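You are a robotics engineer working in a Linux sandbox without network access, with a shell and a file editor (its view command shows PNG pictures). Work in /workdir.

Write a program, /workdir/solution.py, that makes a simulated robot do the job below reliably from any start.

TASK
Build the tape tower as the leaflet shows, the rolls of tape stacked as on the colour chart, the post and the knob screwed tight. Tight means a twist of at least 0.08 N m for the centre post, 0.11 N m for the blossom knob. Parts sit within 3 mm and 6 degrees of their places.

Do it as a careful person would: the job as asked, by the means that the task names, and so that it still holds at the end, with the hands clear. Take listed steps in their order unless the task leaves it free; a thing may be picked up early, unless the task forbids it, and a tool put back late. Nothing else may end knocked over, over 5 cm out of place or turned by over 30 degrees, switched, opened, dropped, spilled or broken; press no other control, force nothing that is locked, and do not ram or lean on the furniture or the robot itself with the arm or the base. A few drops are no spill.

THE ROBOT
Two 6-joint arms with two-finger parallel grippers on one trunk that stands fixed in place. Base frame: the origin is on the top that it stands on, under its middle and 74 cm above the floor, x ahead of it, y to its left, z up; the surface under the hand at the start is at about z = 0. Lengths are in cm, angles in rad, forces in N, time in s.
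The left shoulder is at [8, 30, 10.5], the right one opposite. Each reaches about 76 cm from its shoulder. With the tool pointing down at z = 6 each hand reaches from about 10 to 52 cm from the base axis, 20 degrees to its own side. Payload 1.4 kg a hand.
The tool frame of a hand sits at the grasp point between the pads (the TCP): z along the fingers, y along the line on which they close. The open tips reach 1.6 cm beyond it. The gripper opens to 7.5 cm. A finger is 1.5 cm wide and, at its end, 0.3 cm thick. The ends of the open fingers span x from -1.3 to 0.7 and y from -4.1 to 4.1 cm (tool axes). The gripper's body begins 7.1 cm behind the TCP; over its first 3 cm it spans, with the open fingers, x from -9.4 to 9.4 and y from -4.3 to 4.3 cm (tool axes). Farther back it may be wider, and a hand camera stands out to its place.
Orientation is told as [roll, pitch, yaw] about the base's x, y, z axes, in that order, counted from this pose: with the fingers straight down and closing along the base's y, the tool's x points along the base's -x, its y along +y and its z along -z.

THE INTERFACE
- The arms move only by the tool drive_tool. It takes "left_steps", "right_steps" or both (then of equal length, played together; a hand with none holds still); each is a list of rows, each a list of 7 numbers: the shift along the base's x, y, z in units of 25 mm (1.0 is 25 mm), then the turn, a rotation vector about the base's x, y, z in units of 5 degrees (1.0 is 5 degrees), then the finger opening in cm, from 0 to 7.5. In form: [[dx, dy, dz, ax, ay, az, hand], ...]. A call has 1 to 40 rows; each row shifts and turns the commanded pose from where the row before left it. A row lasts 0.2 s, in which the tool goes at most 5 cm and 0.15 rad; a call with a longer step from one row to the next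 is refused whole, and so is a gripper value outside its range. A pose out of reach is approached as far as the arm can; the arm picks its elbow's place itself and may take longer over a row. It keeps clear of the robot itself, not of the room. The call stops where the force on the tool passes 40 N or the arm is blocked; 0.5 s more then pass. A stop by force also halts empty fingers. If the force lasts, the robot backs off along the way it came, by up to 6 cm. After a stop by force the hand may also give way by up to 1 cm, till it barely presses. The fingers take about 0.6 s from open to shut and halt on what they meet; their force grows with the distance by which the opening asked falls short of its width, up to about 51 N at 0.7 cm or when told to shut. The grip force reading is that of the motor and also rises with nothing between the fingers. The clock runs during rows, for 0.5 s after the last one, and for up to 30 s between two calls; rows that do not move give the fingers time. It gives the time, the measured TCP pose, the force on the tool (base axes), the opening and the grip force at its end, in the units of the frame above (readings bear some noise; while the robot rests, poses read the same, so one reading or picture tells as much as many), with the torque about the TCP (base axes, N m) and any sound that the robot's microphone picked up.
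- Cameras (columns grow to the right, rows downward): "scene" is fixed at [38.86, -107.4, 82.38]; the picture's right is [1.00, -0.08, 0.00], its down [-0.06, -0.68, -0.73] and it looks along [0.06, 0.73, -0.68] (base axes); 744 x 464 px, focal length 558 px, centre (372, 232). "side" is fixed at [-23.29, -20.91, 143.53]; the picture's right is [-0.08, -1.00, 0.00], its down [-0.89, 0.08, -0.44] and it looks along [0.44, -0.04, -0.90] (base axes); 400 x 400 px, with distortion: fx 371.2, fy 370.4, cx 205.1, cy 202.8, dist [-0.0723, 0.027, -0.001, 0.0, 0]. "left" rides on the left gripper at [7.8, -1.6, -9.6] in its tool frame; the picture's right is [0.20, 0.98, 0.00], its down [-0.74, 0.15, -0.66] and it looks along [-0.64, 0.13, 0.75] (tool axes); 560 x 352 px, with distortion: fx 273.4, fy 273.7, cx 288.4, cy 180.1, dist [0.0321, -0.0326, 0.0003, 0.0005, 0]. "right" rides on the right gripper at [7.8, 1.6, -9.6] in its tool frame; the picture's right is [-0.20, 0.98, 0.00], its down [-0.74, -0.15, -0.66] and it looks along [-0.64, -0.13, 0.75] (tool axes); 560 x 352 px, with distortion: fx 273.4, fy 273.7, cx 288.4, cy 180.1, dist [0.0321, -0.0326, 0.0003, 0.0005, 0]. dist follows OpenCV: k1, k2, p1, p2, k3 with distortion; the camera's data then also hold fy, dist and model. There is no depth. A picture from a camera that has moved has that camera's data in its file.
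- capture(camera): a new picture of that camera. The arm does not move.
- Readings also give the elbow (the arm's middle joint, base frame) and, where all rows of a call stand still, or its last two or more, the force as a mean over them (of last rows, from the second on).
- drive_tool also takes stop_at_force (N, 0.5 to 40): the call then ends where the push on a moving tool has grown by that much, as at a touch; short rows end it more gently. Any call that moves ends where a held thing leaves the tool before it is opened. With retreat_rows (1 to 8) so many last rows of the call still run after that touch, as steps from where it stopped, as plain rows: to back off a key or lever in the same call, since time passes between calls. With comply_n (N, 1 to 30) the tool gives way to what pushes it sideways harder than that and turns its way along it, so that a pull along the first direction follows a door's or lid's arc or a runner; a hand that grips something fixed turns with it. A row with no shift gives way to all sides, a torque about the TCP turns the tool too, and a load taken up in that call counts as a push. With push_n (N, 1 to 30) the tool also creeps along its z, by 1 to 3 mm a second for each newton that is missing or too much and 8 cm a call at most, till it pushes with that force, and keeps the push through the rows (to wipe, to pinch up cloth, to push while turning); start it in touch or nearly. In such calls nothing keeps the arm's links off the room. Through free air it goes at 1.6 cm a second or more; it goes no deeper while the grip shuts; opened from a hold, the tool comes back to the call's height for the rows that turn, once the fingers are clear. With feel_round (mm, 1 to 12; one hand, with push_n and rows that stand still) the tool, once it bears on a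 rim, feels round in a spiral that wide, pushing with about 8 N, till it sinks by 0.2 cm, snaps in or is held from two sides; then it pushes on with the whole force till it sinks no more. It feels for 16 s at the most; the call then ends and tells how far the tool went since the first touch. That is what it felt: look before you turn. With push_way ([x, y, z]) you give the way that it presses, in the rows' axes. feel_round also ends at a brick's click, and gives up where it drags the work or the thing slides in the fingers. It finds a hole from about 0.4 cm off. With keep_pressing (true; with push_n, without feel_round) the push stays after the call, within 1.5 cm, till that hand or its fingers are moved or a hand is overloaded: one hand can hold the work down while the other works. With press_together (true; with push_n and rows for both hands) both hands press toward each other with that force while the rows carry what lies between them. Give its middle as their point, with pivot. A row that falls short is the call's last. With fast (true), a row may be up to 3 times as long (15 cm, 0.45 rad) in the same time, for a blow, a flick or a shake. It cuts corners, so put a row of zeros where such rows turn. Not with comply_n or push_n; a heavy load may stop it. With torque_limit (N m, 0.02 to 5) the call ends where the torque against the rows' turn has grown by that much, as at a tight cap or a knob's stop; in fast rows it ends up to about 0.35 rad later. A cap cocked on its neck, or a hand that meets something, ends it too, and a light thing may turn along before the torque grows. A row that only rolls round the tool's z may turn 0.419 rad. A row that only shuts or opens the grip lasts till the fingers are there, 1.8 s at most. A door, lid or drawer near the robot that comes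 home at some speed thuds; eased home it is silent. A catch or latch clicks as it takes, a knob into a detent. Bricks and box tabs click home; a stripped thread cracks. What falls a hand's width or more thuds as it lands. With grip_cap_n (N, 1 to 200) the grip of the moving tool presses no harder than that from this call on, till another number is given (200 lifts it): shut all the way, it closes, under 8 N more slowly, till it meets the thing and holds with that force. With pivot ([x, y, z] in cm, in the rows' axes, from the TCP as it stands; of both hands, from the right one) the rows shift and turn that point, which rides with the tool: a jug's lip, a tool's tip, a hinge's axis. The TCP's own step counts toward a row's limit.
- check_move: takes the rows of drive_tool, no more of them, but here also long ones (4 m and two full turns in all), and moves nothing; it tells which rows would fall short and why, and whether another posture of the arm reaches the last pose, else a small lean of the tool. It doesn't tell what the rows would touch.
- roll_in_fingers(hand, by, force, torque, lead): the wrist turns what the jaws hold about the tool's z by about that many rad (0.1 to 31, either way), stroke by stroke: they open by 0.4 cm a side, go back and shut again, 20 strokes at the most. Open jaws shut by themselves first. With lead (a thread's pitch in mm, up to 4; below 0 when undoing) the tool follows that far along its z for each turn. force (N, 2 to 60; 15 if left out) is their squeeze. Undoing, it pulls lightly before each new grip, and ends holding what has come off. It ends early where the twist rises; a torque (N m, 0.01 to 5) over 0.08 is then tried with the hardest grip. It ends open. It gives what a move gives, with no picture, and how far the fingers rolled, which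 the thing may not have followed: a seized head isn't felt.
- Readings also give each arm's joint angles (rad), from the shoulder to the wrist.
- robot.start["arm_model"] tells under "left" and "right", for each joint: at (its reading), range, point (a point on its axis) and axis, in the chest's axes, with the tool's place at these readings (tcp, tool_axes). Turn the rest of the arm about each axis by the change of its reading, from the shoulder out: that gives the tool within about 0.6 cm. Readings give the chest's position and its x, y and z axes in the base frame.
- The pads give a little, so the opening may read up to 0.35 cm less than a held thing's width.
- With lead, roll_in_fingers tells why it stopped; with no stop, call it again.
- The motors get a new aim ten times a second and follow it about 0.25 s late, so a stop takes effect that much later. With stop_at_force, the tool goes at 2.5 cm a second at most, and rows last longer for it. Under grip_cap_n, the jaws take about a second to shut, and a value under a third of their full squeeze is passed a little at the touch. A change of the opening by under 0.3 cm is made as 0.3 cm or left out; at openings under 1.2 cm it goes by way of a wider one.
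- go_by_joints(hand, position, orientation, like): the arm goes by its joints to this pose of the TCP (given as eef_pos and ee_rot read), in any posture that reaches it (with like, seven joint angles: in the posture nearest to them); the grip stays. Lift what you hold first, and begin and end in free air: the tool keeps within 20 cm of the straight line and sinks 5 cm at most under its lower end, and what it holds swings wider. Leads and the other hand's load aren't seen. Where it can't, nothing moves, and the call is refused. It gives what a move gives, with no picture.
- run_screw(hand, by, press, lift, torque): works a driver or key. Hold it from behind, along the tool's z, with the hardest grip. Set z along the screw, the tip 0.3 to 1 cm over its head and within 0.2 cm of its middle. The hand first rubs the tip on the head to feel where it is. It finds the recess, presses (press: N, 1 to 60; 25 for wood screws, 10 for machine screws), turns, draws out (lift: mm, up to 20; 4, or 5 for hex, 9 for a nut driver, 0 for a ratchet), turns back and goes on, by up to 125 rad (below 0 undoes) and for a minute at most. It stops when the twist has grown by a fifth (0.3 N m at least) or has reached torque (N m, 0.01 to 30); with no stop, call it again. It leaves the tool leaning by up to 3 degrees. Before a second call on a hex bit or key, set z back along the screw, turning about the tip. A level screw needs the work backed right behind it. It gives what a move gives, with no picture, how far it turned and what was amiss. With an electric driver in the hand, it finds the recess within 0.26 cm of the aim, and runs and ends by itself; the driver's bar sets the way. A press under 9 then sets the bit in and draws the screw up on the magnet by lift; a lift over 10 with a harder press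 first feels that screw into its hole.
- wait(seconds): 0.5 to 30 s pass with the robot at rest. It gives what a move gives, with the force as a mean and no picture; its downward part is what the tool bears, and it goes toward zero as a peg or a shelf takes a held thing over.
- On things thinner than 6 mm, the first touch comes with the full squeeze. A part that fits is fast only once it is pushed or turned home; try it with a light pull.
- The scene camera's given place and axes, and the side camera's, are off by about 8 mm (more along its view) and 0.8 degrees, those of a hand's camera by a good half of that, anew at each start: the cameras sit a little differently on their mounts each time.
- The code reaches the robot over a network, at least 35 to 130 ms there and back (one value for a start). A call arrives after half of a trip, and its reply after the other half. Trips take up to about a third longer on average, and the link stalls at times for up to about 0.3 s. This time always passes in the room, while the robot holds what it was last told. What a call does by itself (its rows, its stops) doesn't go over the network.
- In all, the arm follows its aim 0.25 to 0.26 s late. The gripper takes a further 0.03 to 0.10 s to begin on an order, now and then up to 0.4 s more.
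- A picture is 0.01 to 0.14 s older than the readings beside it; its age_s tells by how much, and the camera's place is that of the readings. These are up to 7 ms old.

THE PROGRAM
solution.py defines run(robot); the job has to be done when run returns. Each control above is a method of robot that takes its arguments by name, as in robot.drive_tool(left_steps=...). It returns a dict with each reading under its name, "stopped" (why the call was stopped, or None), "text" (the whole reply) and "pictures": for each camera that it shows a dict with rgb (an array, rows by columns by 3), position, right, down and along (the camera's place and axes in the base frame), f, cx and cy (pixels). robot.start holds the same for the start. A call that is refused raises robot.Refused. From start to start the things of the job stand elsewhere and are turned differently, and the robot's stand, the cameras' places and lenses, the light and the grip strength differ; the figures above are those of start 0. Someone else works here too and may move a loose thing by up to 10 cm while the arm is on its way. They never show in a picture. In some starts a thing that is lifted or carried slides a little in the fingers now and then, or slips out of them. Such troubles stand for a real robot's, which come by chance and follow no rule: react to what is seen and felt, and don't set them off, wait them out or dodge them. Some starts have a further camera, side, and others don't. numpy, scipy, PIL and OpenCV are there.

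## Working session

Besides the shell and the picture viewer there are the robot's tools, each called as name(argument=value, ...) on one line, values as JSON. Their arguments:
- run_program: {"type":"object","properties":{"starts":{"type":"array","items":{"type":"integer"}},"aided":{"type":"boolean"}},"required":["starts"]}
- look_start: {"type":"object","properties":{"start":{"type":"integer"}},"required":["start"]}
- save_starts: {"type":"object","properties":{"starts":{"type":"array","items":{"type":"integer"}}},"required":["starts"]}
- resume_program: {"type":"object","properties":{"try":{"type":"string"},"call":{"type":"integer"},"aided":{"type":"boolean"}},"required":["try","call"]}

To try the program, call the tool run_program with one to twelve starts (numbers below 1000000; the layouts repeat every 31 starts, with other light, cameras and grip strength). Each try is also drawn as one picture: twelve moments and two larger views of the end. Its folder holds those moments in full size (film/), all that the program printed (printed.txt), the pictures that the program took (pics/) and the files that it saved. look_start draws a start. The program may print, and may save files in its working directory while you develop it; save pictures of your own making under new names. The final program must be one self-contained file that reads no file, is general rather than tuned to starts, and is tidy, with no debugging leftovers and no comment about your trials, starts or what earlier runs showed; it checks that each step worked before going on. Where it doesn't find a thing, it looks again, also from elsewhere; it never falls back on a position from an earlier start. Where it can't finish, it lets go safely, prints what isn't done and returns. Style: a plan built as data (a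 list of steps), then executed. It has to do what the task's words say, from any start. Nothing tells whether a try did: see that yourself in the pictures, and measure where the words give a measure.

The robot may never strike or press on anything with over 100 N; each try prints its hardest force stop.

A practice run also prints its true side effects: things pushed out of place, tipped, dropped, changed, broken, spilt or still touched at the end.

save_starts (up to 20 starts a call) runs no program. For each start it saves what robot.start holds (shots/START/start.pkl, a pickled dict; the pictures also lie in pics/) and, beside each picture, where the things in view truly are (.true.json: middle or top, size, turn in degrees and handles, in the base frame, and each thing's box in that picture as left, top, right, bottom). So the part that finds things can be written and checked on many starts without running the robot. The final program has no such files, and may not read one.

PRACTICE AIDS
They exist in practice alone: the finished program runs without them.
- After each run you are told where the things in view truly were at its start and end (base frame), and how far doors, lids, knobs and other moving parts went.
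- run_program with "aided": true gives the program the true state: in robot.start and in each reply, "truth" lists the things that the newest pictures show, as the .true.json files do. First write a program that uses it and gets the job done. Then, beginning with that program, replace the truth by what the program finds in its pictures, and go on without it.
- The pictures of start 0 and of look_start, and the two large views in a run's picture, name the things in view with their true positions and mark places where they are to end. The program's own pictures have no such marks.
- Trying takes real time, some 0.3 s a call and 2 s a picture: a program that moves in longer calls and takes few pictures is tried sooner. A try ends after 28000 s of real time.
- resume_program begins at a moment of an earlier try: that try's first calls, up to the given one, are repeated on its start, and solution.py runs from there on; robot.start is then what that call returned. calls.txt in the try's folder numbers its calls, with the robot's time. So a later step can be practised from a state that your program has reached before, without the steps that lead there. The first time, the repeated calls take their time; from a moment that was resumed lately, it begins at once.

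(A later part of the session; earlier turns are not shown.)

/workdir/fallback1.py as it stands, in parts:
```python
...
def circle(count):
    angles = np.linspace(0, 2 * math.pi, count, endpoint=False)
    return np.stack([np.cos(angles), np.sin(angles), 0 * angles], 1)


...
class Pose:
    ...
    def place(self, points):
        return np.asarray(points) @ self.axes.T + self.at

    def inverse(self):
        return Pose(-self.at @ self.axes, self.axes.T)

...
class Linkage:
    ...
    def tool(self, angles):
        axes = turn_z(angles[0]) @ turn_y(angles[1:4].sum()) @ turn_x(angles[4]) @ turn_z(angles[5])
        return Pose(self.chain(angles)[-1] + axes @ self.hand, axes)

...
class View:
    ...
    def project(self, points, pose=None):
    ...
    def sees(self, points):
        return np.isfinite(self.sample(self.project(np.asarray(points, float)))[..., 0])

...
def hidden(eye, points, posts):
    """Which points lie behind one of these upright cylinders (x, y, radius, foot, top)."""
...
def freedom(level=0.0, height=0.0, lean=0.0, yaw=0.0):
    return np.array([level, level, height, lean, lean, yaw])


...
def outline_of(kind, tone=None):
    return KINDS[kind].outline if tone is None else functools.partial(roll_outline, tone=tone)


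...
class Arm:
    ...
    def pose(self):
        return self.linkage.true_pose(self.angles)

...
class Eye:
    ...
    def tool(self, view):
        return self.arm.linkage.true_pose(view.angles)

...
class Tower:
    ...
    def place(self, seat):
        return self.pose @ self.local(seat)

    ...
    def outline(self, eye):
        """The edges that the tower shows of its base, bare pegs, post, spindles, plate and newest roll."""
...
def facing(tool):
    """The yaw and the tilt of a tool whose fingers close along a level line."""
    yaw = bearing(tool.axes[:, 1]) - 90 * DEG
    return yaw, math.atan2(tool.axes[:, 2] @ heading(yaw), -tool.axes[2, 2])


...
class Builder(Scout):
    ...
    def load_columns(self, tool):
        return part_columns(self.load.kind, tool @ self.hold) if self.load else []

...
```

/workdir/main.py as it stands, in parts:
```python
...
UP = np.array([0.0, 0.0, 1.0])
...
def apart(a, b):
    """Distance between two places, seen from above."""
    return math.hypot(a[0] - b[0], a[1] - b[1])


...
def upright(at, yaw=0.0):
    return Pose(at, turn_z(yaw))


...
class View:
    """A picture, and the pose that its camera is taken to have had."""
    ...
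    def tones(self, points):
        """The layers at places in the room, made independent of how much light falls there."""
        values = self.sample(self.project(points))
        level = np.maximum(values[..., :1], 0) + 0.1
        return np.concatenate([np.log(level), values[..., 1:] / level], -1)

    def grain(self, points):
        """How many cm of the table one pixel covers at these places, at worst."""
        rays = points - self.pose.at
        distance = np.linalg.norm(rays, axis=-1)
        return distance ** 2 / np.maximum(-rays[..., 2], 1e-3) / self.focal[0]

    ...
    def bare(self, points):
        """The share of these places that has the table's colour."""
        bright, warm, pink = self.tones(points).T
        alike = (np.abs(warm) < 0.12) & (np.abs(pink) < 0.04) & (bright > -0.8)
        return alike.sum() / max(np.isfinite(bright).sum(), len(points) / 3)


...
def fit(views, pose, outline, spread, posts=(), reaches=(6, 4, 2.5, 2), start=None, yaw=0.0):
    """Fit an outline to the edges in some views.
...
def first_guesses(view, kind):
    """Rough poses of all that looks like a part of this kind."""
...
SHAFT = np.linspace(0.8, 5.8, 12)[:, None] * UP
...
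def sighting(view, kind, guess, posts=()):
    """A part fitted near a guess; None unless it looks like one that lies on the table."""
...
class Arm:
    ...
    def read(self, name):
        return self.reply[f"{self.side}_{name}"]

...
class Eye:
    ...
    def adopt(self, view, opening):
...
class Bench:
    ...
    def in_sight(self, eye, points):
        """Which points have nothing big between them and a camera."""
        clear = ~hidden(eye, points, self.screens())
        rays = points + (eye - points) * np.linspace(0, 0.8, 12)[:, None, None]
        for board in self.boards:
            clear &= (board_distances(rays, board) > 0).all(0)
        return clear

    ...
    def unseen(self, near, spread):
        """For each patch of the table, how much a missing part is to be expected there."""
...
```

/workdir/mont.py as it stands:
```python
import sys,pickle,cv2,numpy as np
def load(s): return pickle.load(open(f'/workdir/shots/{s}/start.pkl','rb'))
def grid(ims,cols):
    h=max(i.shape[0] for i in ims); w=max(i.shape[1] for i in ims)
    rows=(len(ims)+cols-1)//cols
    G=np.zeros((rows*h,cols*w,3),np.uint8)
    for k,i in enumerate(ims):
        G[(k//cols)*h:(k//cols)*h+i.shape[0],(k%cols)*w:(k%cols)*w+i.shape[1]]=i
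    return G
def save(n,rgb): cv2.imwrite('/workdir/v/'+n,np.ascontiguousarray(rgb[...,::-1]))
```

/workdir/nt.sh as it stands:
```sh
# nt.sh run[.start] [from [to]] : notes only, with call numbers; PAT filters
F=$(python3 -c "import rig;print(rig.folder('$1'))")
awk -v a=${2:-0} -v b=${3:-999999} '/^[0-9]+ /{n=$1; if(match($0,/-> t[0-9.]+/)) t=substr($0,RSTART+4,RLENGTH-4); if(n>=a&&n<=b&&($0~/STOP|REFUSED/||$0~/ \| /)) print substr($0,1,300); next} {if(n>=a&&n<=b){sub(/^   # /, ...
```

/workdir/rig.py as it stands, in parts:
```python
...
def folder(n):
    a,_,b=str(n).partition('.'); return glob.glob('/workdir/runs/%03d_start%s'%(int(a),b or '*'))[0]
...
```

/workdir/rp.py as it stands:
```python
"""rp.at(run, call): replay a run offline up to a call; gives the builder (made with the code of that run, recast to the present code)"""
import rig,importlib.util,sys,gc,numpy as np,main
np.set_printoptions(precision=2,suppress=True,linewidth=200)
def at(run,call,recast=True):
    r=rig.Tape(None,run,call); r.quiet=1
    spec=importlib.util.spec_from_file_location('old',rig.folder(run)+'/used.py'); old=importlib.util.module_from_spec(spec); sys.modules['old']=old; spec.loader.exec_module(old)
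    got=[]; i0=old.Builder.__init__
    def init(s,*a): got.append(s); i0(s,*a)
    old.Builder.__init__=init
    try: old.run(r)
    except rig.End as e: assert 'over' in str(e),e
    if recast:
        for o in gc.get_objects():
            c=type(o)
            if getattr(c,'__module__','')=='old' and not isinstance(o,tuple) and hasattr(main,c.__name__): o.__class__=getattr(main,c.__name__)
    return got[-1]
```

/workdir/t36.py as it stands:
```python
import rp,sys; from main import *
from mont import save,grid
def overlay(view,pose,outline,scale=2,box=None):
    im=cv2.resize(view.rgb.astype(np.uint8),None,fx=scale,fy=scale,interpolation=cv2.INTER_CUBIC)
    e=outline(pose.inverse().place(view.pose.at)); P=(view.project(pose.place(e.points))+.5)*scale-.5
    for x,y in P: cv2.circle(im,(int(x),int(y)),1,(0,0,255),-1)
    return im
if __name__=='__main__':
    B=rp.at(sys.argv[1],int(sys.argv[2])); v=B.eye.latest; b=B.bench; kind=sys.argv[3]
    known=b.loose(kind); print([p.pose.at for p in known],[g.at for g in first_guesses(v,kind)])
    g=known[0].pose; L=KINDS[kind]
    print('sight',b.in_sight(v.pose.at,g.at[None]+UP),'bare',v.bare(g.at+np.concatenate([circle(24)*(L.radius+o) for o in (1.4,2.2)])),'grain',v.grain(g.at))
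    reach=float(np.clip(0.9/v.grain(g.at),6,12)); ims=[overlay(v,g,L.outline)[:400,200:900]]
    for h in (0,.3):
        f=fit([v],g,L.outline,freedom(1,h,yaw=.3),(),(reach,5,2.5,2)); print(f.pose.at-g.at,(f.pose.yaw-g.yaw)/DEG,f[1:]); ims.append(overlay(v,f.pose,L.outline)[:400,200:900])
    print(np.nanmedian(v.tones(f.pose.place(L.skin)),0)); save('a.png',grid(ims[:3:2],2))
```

```bash
cd /workdir && sh nt.sh 39.50 640 | cut -c1-190 | head -60; sh nt.sh 39.42 760 | grep -A60 'fetch plate' | cut -c1-190 | head -70
```

```text
642 hold [-.07 . .76]
646 tower [.03 .02 .] -.1 z .07 .63 74
646 inhand [-.05 -.01 -.01] [.5 .4 0] .70 64
648 tower [-.01 0 -.01] .0 z .06 .53 61
648 inhand [.01 . -.01] [.2 -.1 0] .74 67
663 REST purple .10 [. .]
666 CONFIRM purple [. .03 .03] .1 .73 32
666 DONE stack the purple roll at the front
667 fetch pink [56.41 -57.55 .] r 57 [-28.64 25.] 6.6 True
669 hover True [.03 -.02 .32]
672 near [.1 -.05 .21] .73 141 [.09 -.04 -.06] .88 102
675 hold [.1 -.05 .98]
679 tower [-.05 -.05 -.01] -.2 z .04 .55 65
679 inhand [-.06 -.03 -.01] [.1 .2 .] .69 64
681 tower [.06 -.05 -.02] -.1 z .02 .54 80
681 inhand [.02 .01 -.01] [. .2 .] .62 58
694 REST pink .17 [. .]
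697 CONFIRM pink [0 .02 .09] .0 .61 38
697 DONE stack the pink roll at the front
698 fetch plate [56.42 -37.72 .01] r 51 [-23.69 15.] 5.5 True
700 hover True [.06 -.03 .09]
703 near [0 -.07 -.03] .39 69 [-.01 0 .01] .58 49
707 hold [.06 .03 .69]
711 overlook [33.84 -28.55 .06] 105.2 .55 80
711 inhand [-.07 -.05 .01] [.4 -.8 -.2] .55 40
713 TROUBLE put the top plate on the tower doesn't show
715 overlook [33.84 -28.57 .07] 105.6 .54 80
718 overlook [33.89 -28.66 .05] 105.1 .54 80
718 inhand [-.01 -.01 0] [.2 -.4 .1] .59 42
720 TROUBLE put the top plate on the tower doesn't show
722 overlook [33.86 -28.61 .06] 105.5 .59 87
725 overlook [33.87 -28.65 .04] 105.4 .56 82
725 inhand [0 0 -.01] [. -.1 -.1] .55 39
727 TROUBLE put the top plate on the tower doesn't show
729 overlook [33.84 -28.62 .06] 105.2 .61 88
732 overlook [33.89 -28.58 .05] 105.6 .59 86
732 inhand [0 . 0] [.1 . 0] .56 40
734 TROUBLE put the top plate on the tower doesn't show
736 overlook [33.85 -28.66 .06] 105.4 .56 83
739 overlook [33.87 -28.58 .07] 105.2 .56 81
739 inhand [0 0 .] [0 . 0] .58 41
741 TROUBLE put the top plate on the tower doesn't show
743 overlook [33.79 -28.6 .1] 105.6 .55 82
746 overlook [33.87 -28.61 .09] 105.3 .57 82
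746 inhand [.01 . .] [-.2 -.2 .] .58 41
748 TROUBLE put the top plate on the tower doesn't show
750 overlook [33.86 -28.6 .07] 105.2 .59 86
750 aside [48. -42. .]
752 inhand [-.01 . .] [0 .2 -.2] .59 42
774 fetch plate [66.35 -30.79 .1] r 60 [-15.76 35.] 5.5 True
776 hover True [-.09 -.04 .02]
779 near [-.31 -.15 .09] .53 95 [-.02 .01 .04] .65 60
784 hold [-.08 -.01 1.02]
788 overlook [40.41 -22.09 .14] 104.8 .47 69
788 inhand [.15 -.08 .01] [-.3 -1. -.1] .52 47
790 tower [-.13 -.39 -.01] .0 z .13 .52 12
790 inhand [-.01 . .01] [0 . .2] .55 50
792 TROUBLE put the top plate on the tower doesn't show
794 overlook [40.39 -22.2 .13] 104.4 .48 72
797 overlook [40.4 -22.31 .09] 103.4 .50 75
797 inhand [0 .02 .] [-.1 -.1 .] .45 41 [-.1 .06 .15] [. .8 .2] .57 52
799 tower [-.21 -.2 -.01] .0 z .09 .59 13
799 inhand [.01 0 -.01] [-.1 -.1 -.1] .63 58
801 TROUBLE put the top plate on the tower doesn't show
803 overlook [40.43 -22.29 .09] 103.6 .49 72
806 overlook [40.39 -22.26 .09] 104.1 .45 66
806 inhand [-.01 .01 0] [.1 .2 .1] .52 48
808 tower [-.15 -.2 -.01] .0 z .08 .57 13
808 inhand [.01 0 0] [-.1 -.2 0] .59 54
810 TROUBLE put the top plate on the tower doesn't show
812 overlook [40.39 -22.24 .08] 104.0 .49 73
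815 overlook [40.41 -22.23 .05] 103.9 .55 81
815 inhand [-.01 . .01] [.2 .1 .] .51 47
817 tower [-.16 -.12 0] .0 z .05 .52 12
817 inhand [0 . 0] [. 0 -.1] .55 51
819 tower [.07 -.09 .] -.0 z .05 .44 11
819 inhand [.01 . .] [-.1 .3 4.] .65 57
835 REST plate -.06 [. .]
838 CONFIRM plate [. 0 .02] .1 .65 26
838 DONE put the top plate on
839 fetch knob [12.49 9.13 .] r 40 [80.6 10.] 5.85 True
841 hover True [-.02 -.05 .19]
844 near [-.02 0 .05] .68 88 [-.04 -.03 .02] .74 48
848 hold [.04 .02 .77]
852 tower [.1 -.09 .02] .1 z .11 .69 31
852 inhand [-.13 0 0] [0 . 4.7] .32 16 [.09 0 -.12] [0 . 8.6] .50 26
854 tower [-.04 -.03 .01] .0 z .12 .66 25
854 inhand [.01 0 0] [. . 1.1] .37 19 [.05 -.01 -.04] [0 . 1.8] .50 26
862 FELT .87
863 tower [-.03 .15 -.01] .1 z .11 .55 22
863 inhand [-.08 .01 .08] [0 0 .9] .45 23 [-.08 .02 .08] [0 0 .6] .46 24
866 tower [.09 -.15 .03] .1 z .14 .72 28
866 inhand [-.01 .02 0] [0 0 -1.5] .37 19 [.06 -.01 -.05] [0 . .] .43 22
874 REST knob .91 [. .]
875 tower [-.04 .1 0] .1 z .13 .66 25
875 inhand [-.01 . .01] [0 . 0] .38 20 [-.01 -.02 .02] [. 0 1.9] .47 24
878 tower [.03 -.01 .02] .0 z .15 .61 23
878 inhand [0 0 0] [. . -.5] .35 18 [.03 -.01 -.02] [0 . .2] .48 25
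886 REST knob .90 [. .]
887 tower [-.03 -.03 -.03] .1 z .12 .76 28
887 inhand [-.07 . .06] [. 0 1.2] .37 19 [-.07 . .06] [. 0 2.] .41 21
890 tower [.06 -.05 .01] -.0 z .14 .69 27
890 inhand [.01 .01 0] [. . -.5] .45 23 [.08 -.01 -.07] [. . .1] .45 23
898 REST knob .99 [.12 .]
899 tower [-.07 .05 -.02] .0 z .12 .68 26
899 inhand [.02 -.02 -.02] [. 0 .9] .41 21 [.02 -.02 -.02] [. 0 1.4] .43 22
902 tower [.06 -.07 .03] .0 z .15 .74 29
902 inhand [-.01 .01 0] [. 0 -.8] .50 26
909 REST knob .98 [-.12 .]
910 tower [-.06 .07 -.02] -.0 z .13 .69 27
```

```bash
cd /workdir && cat > t37.py <<'EOF'
import rp,sys; from main import *
from mont import save,grid
from t36 import overlay
ims=[]
for run,call in zip(sys.argv[1::2],sys.argv[2::2]):
    B=rp.at(run,int(call)); v=B.eye.latest; T=B.bench.tower
    posts=B.load_columns(B.eye.tool(v))
    f=fit([v],T.pose,T.outline,freedom(.4,.05,.004,.006),posts,(10,6,4,2.5,2)); print(f.pose.at-T.pose.at,f[1:])
    im=cv2.resize(v.rgb.astype(np.uint8),None,fx=2,fy=2,interpolation=cv2.INTER_CUBIC)
    e=T.outline(T.pose.inverse().place(v.pose.at)); P=T.pose.place(e.points); ok=~hidden(v.pose.at,P,posts)&v.sees(P)
    for (x,y),o in zip((v.project(P)+.5)*2-.5,ok): cv2.circle(im,(int(x),int(y)),2 if o else 1,(0,0,255) if o else (0,255,0),-1)
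    ims.append(im)
save('a.png',grid(ims,1))
EOF
python3 t37.py 39.50 713 39.42 792; sh nt.sh 39.42 910 1050 | grep -E "REST|FELT|DONE|CONF"
```

```text
Trouble while trying to put the top plate on: the tower doesn't show
[ 0.3  -0.07  0.  ] (0.6923076923076923, 9)
Trouble while trying to put the top plate on: the tower doesn't show
[ 0.05  0.   -0.  ] (0.4, 10)
922 REST knob .94 [. .12]
934 REST knob .97 [. -.12]
946 REST knob .97 [.12 .12]
958 REST knob .97 [-.12 -.12]
970 REST knob .97 [.12 -.12]
982 REST knob .84 [-.12 .12]
994 REST knob .98 [.24 .]
1007 REST knob .48 [-.24 .]
1011 CONFIRM knob [-.01 0 .41] .3 .55 36
1011 DONE set the blossom knob on the post
```

View /workdir/v/a.png

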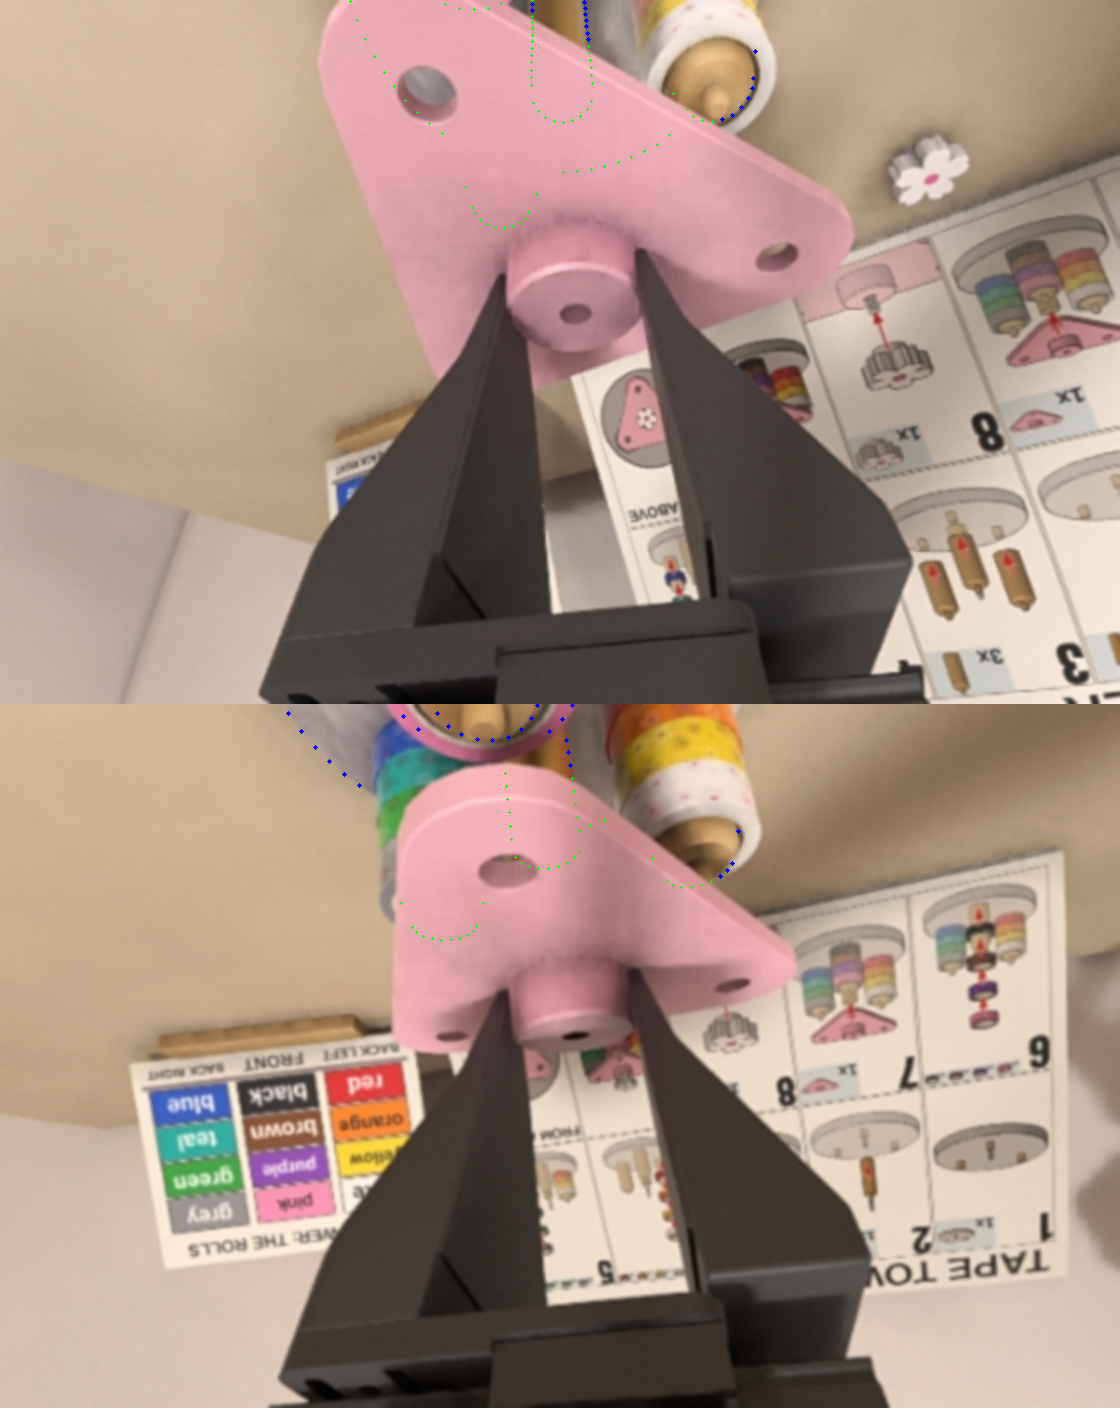

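```bash
cd /workdir && cat > t38.py <<'EOF'
import rp,sys; from main import *
from mont import save,grid
ims=[]
for run,call in zip(sys.argv[1::2],sys.argv[2::2]):
    B=rp.at(run,int(call)); v=B.eye.latest; T=B.bench.tower; S=4
    posts=B.load_columns(B.eye.tool(v))
    im=cv2.resize(v.rgb.astype(np.uint8),None,fx=S,fy=S,interpolation=cv2.INTER_CUBIC)
    e=T.outline(T.pose.inverse().place(v.pose.at)); P=T.pose.place(e.points); ok=~hidden(v.pose.at,P,posts)&v.sees(P)
    for (x,y),o in zip((v.project(P)+.5)*S-.5,ok): cv2.circle(im,(int(x),int(y)),2 if o else 1,(0,0,255) if o else (0,255,0),-1)
    if B.load:
        p=B.eye.tool(v)@B.hold; print(p.at-T.pose.at,B.hold.at,np.array(facing(B.arm.pose))/DEG); e=outline_of(B.load.kind,B.load.tone)(p.inverse().place(v.pose.at))
        for (x,y) in (v.project(p.place(e.points))+.5)*S-.5: cv2.circle(im,(int(x),int(y)),2,(255,0,0),-1)
    ims.append(im[:720,560:1700])
save('a.png',grid(ims,1))
EOF
python3 t38.py 39.42 866 39.42 998
```

```text
Trouble while trying to put the top plate on: the tower doesn't show
Trouble while trying to put the top plate on: the tower doesn't show
Trouble while trying to put the top plate on: the tower doesn't show
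[-0.29  0.12 12.53] [0.21 0.02 2.04] [ 1.49 10.26]
Trouble while trying to put the top plate on: the tower doesn't show
Trouble while trying to put the top plate on: the tower doesn't show
Trouble while trying to put the top plate on: the tower doesn't show
[-0.08 -0.21 12.37] [0.24 0.04 1.96] [ 1.24 10.08]
```

View /workdir/v/a.png

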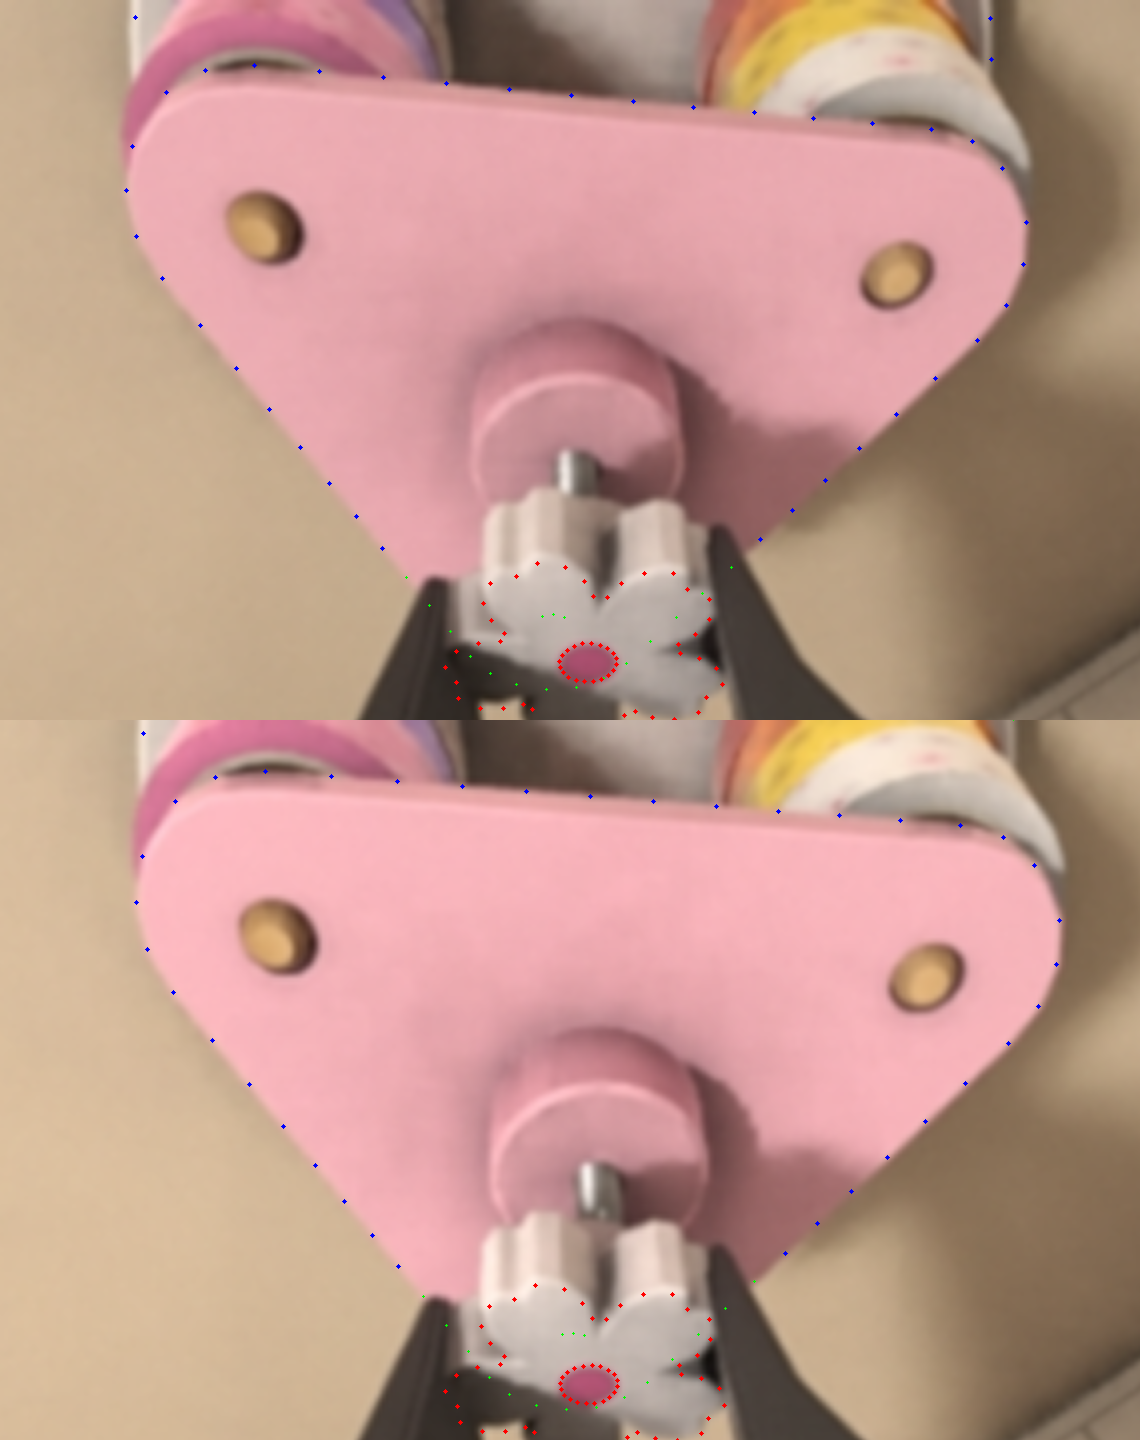

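```bash
cd /workdir && for k in knob post plate spindle; do echo == $k; for d in runs/03[5-9]_*; do [ -f $d/trace.txt ] && echo -n "$(basename $d | sed 's/_start/./;s/^0//'):$(grep -c "REST $k" $d/trace.txt)$(grep "REST $k" $d/trace.txt | tail -1 | sed 's/.*\[/[/; s/  */ /g; s/\[ *0\. 0\.\]//;s/0\././g') "; done; echo; done
cat > t39.py <<'EOF'
import rig,main,numpy as np,cv2,sys
from main import *
from mont import save,grid
import rp
B=rp.at('39.43',200)
tape=rig.read(rig.folder('39.43')+'/tape.pkl'); P=np.array([1.7,-8.9,0]); ims=[]
for n,(name,k,r) in enumerate(tape):
    if name=='capture':
        v=B.eye.adopt(View(r['pictures']['right']),r['right_width'])
        if v.sees(P+SHAFT).mean()>.5:
            s=sighting(v,'spindle',upright(P)); g=[x.at for x in first_guesses(v,'spindle') if apart(x.at,P)<3]
            f=fit([v],upright(P),spindle_outline,freedom(1,.3),(),(10,5,2.5,2))
            print(n,v.pose.at.round(0),'%.2f'%v.grain(P),'insight',B.bench.in_sight(v.pose.at,P[None]+UP),'bare %.2f'%v.bare(P+np.concatenate([circle(24)*(1.32+o) for o in (1.4,2.2)])),bool(s),len(g),'%.2f %d'%f[1:],np.nanmedian(v.tones(f.pose.place(SHAFT)),0))
            x,y=v.project(P+3*UP).astype(int); im=np.pad(v.rgb.astype(np.uint8),((90,90),(90,90),(0,0)))[y:y+180,x:x+180]; ims.append(cv2.resize(im,None,fx=1.5,fy=1.5))
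save('a.png',grid(ims[:8],4))
EOF
python3 t39.py | head -20
```

```text
== knob
36.36:4[-.12 . ] 36.44:0 36.48:0 36.49:0 36.55:1 36.58:1 37.32:2 37.33:4[-.12 . ] 37.34:1 37.35:1 37.37:1 37.75:12[-.24 . ] 37.79:2 39.42:12[-.24 . ] 39.43:0 39.45:4[-.12 . ] 39.46:1 39.47:1 39.50:0 
== post
36.36:2 36.44:3[.12 . ] 36.48:2 36.49:1 36.55:1 36.58:1 37.32:1 37.33:4[-.12 . ] 37.34:1 37.35:1 37.37:1 37.75:2 37.79:1 39.42:4[-.12 . ] 39.43:2 39.45:1 39.46:4[-.12 . ] 39.47:1 39.50:2 
== plate
36.36:1 36.44:0 36.48:0 36.49:0 36.55:5[. .12] 36.58:1 37.32:1 37.33:1 37.34:1 37.35:1 37.37:1 37.75:2 37.79:1 39.42:1 39.43:0 39.45:1 39.46:2 39.47:1 39.50:0 
== spindle
36.36:3 36.44:3 36.48:3 36.49:3 36.55:3 36.58:3 37.32:4 37.33:3 37.34:3 37.35:4 37.37:4 37.75:7 37.79:4 39.42:4 39.43:2 39.45:3 39.46:3 39.47:3 39.50:3 Traceback (most recent call last):
  File "/workdir/t39.py", line 9, in <module>
    v=B.eye.adopt(View(r['pictures']['right']),r['right_width'])
                                               ~^^^^^^^^^^^^^^^
KeyError: 'right_width'
```

View /workdir/v/a.png

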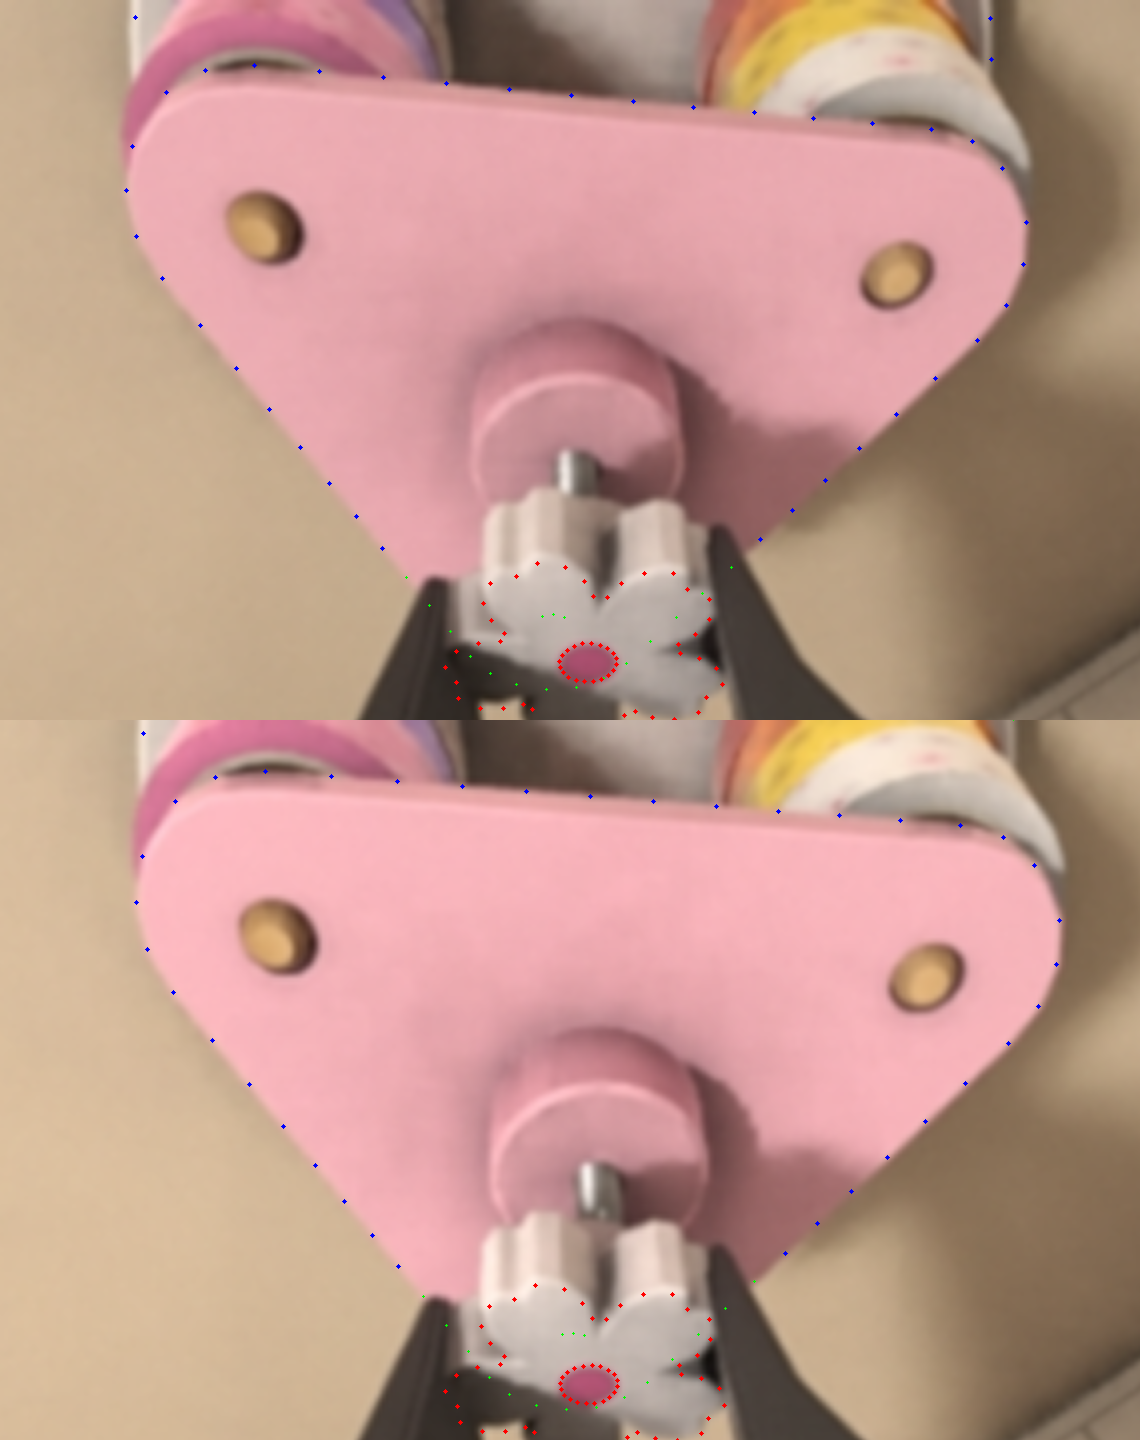

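```bash
cd /workdir && sed -i "s/r\['right_width'\]/7.5/" t39.py && python3 t39.py | head -20
```

```text
Traceback (most recent call last):
  File "/workdir/t39.py", line 15, in <module>
    save('a.png',grid(ims[:8],4))
                 ~~~~^^^^^^^^^^^
  File "/workdir/mont.py", line 4, in grid
    h=max(i.shape[0] for i in ims); w=max(i.shape[1] for i in ims)
ValueError: max() iterable argument is empty
```

View /workdir/v/a.png

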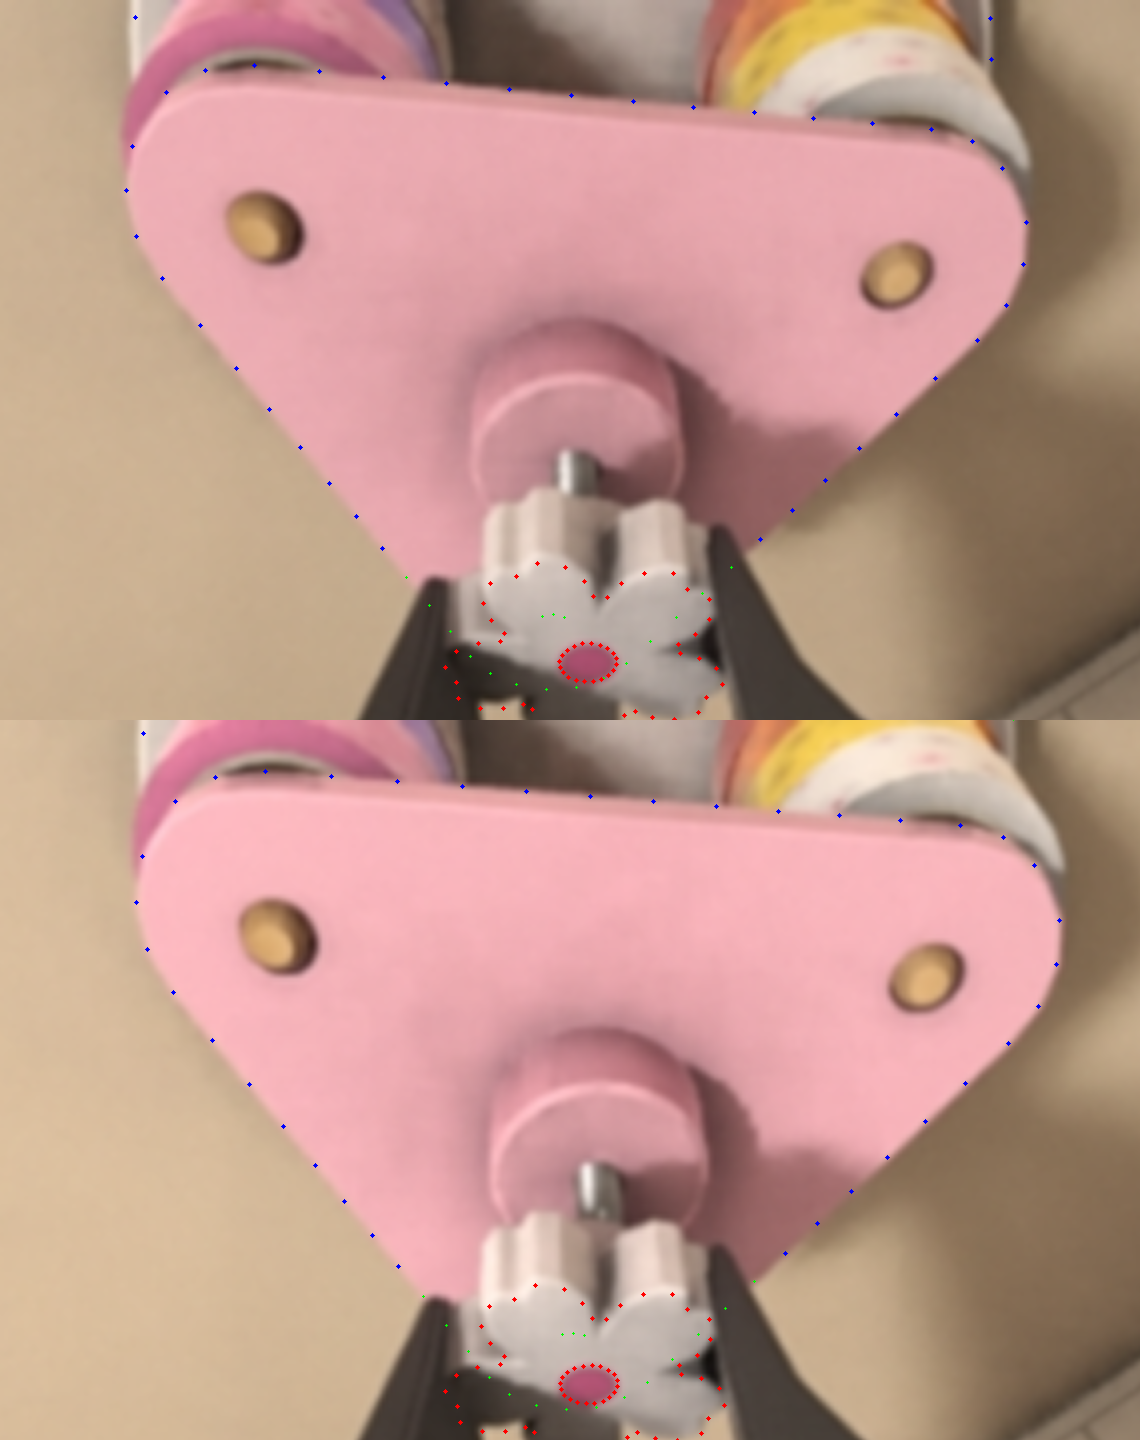

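```bash
cd /workdir && cat > t39.py <<'EOF'
import rig,main,numpy as np,cv2,sys
from main import *
from mont import save,grid
import rp
B=rp.at('39.43',200); print(B.arm.side,B.foot,[(p.kind,p.pose.at.round(0)) for p in B.bench.parts if p.kind!='roll'])
tape=rig.read(rig.folder('39.43')+'/tape.pkl'); P=np.array([1.7,-8.9,0]); ims=[]
for n,(name,k,r) in enumerate(tape):
    if name=='capture' and n<300:
        v=B.eye.adopt(View(r['pictures']['right']),7.5)
        px=v.project(P+3*UP)
        if abs(px[0]-280)<400 and abs(px[1]-176)<300: print(n,v.pose.at.round(0),v.pose.axes[:,2].round(2),px.round(),v.sees(P+SHAFT).mean().round(2)); ims.append(v.rgb.astype(np.uint8))
save('a.png',grid(ims[:4],2))
c=B.bench.cells; k=np.linalg.norm(c-P,axis=1)<6
print(np.c_[c[k,:2],B.bench.grains[k],B.bench.unseen(B.bench.tower.pose.at,45)[k]])
EOF
python3 t39.py
```

```text
right [  6.01 -29.99   0.  ] [('plate', array([ 60., -30.,  -0.])), ('spindle', array([19., -4., -0.])), ('spindle', array([ 25., -11.,  -0.])), ('knob', array([ 18., -12.,   0.]))]
3 [ 17. -17.  24.] [-0.36  0.61 -0.71] [384. 135.] 0.17
5 [ 10. -18.  26.] [ 0.38  0.66 -0.65] [456. -56.] 0.0
7 [ 32. -21.  24.] [-0.42  0.54 -0.73] [418. 239.] 0.0
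11 [ 19. -10.  25.] [ 0.13 -0.59 -0.79] [ -47. -101.] 0.0
19 [ 18. -49.  24.] [ 0.33  0.6  -0.72] [560. 249.] 0.42
37 [ 15. -14.  23.] [-0.64  0.7  -0.33] [349. -42.] 0.0
92 [ 39. -30.  16.] [-0.23  0.68 -0.7 ] [537. 281.] 0.0
112 [ 39. -30.  16.] [-0.23  0.68 -0.7 ] [540. 281.] 0.0
131 [ 39. -30.  16.] [-0.23  0.68 -0.7 ] [542. 281.] 0.0
151 [ 40. -30.  16.] [-0.23  0.68 -0.7 ] [539. 281.] 0.0
171 [ 39. -29.  16.] [-0.23  0.67 -0.7 ] [540. 281.] 0.0
191 [ 39. -30.  16.] [-0.23  0.67 -0.7 ] [540. 281.] 0.0
211 [ 39. -30.  16.] [-0.23  0.68 -0.7 ] [540. 282.] 0.0
[[ -3.   -12.     0.15   0.01]
 [ -3.    -9.     0.6    0.43]
 [ -3.    -6.     0.6    0.  ]
 [  0.   -12.     0.14   0.  ]
 [  0.    -9.     0.6    0.48]
 [  0.    -6.     0.6    0.  ]
 [  3.   -12.     0.12   0.  ]
 [  3.    -9.     0.13   0.  ]
 [  3.    -6.     0.14   0.  ]
 [  6.   -12.     0.11   0.  ]
 [  6.    -9.     0.12   0.  ]
 [  6.    -6.     0.13   0.  ]]
```

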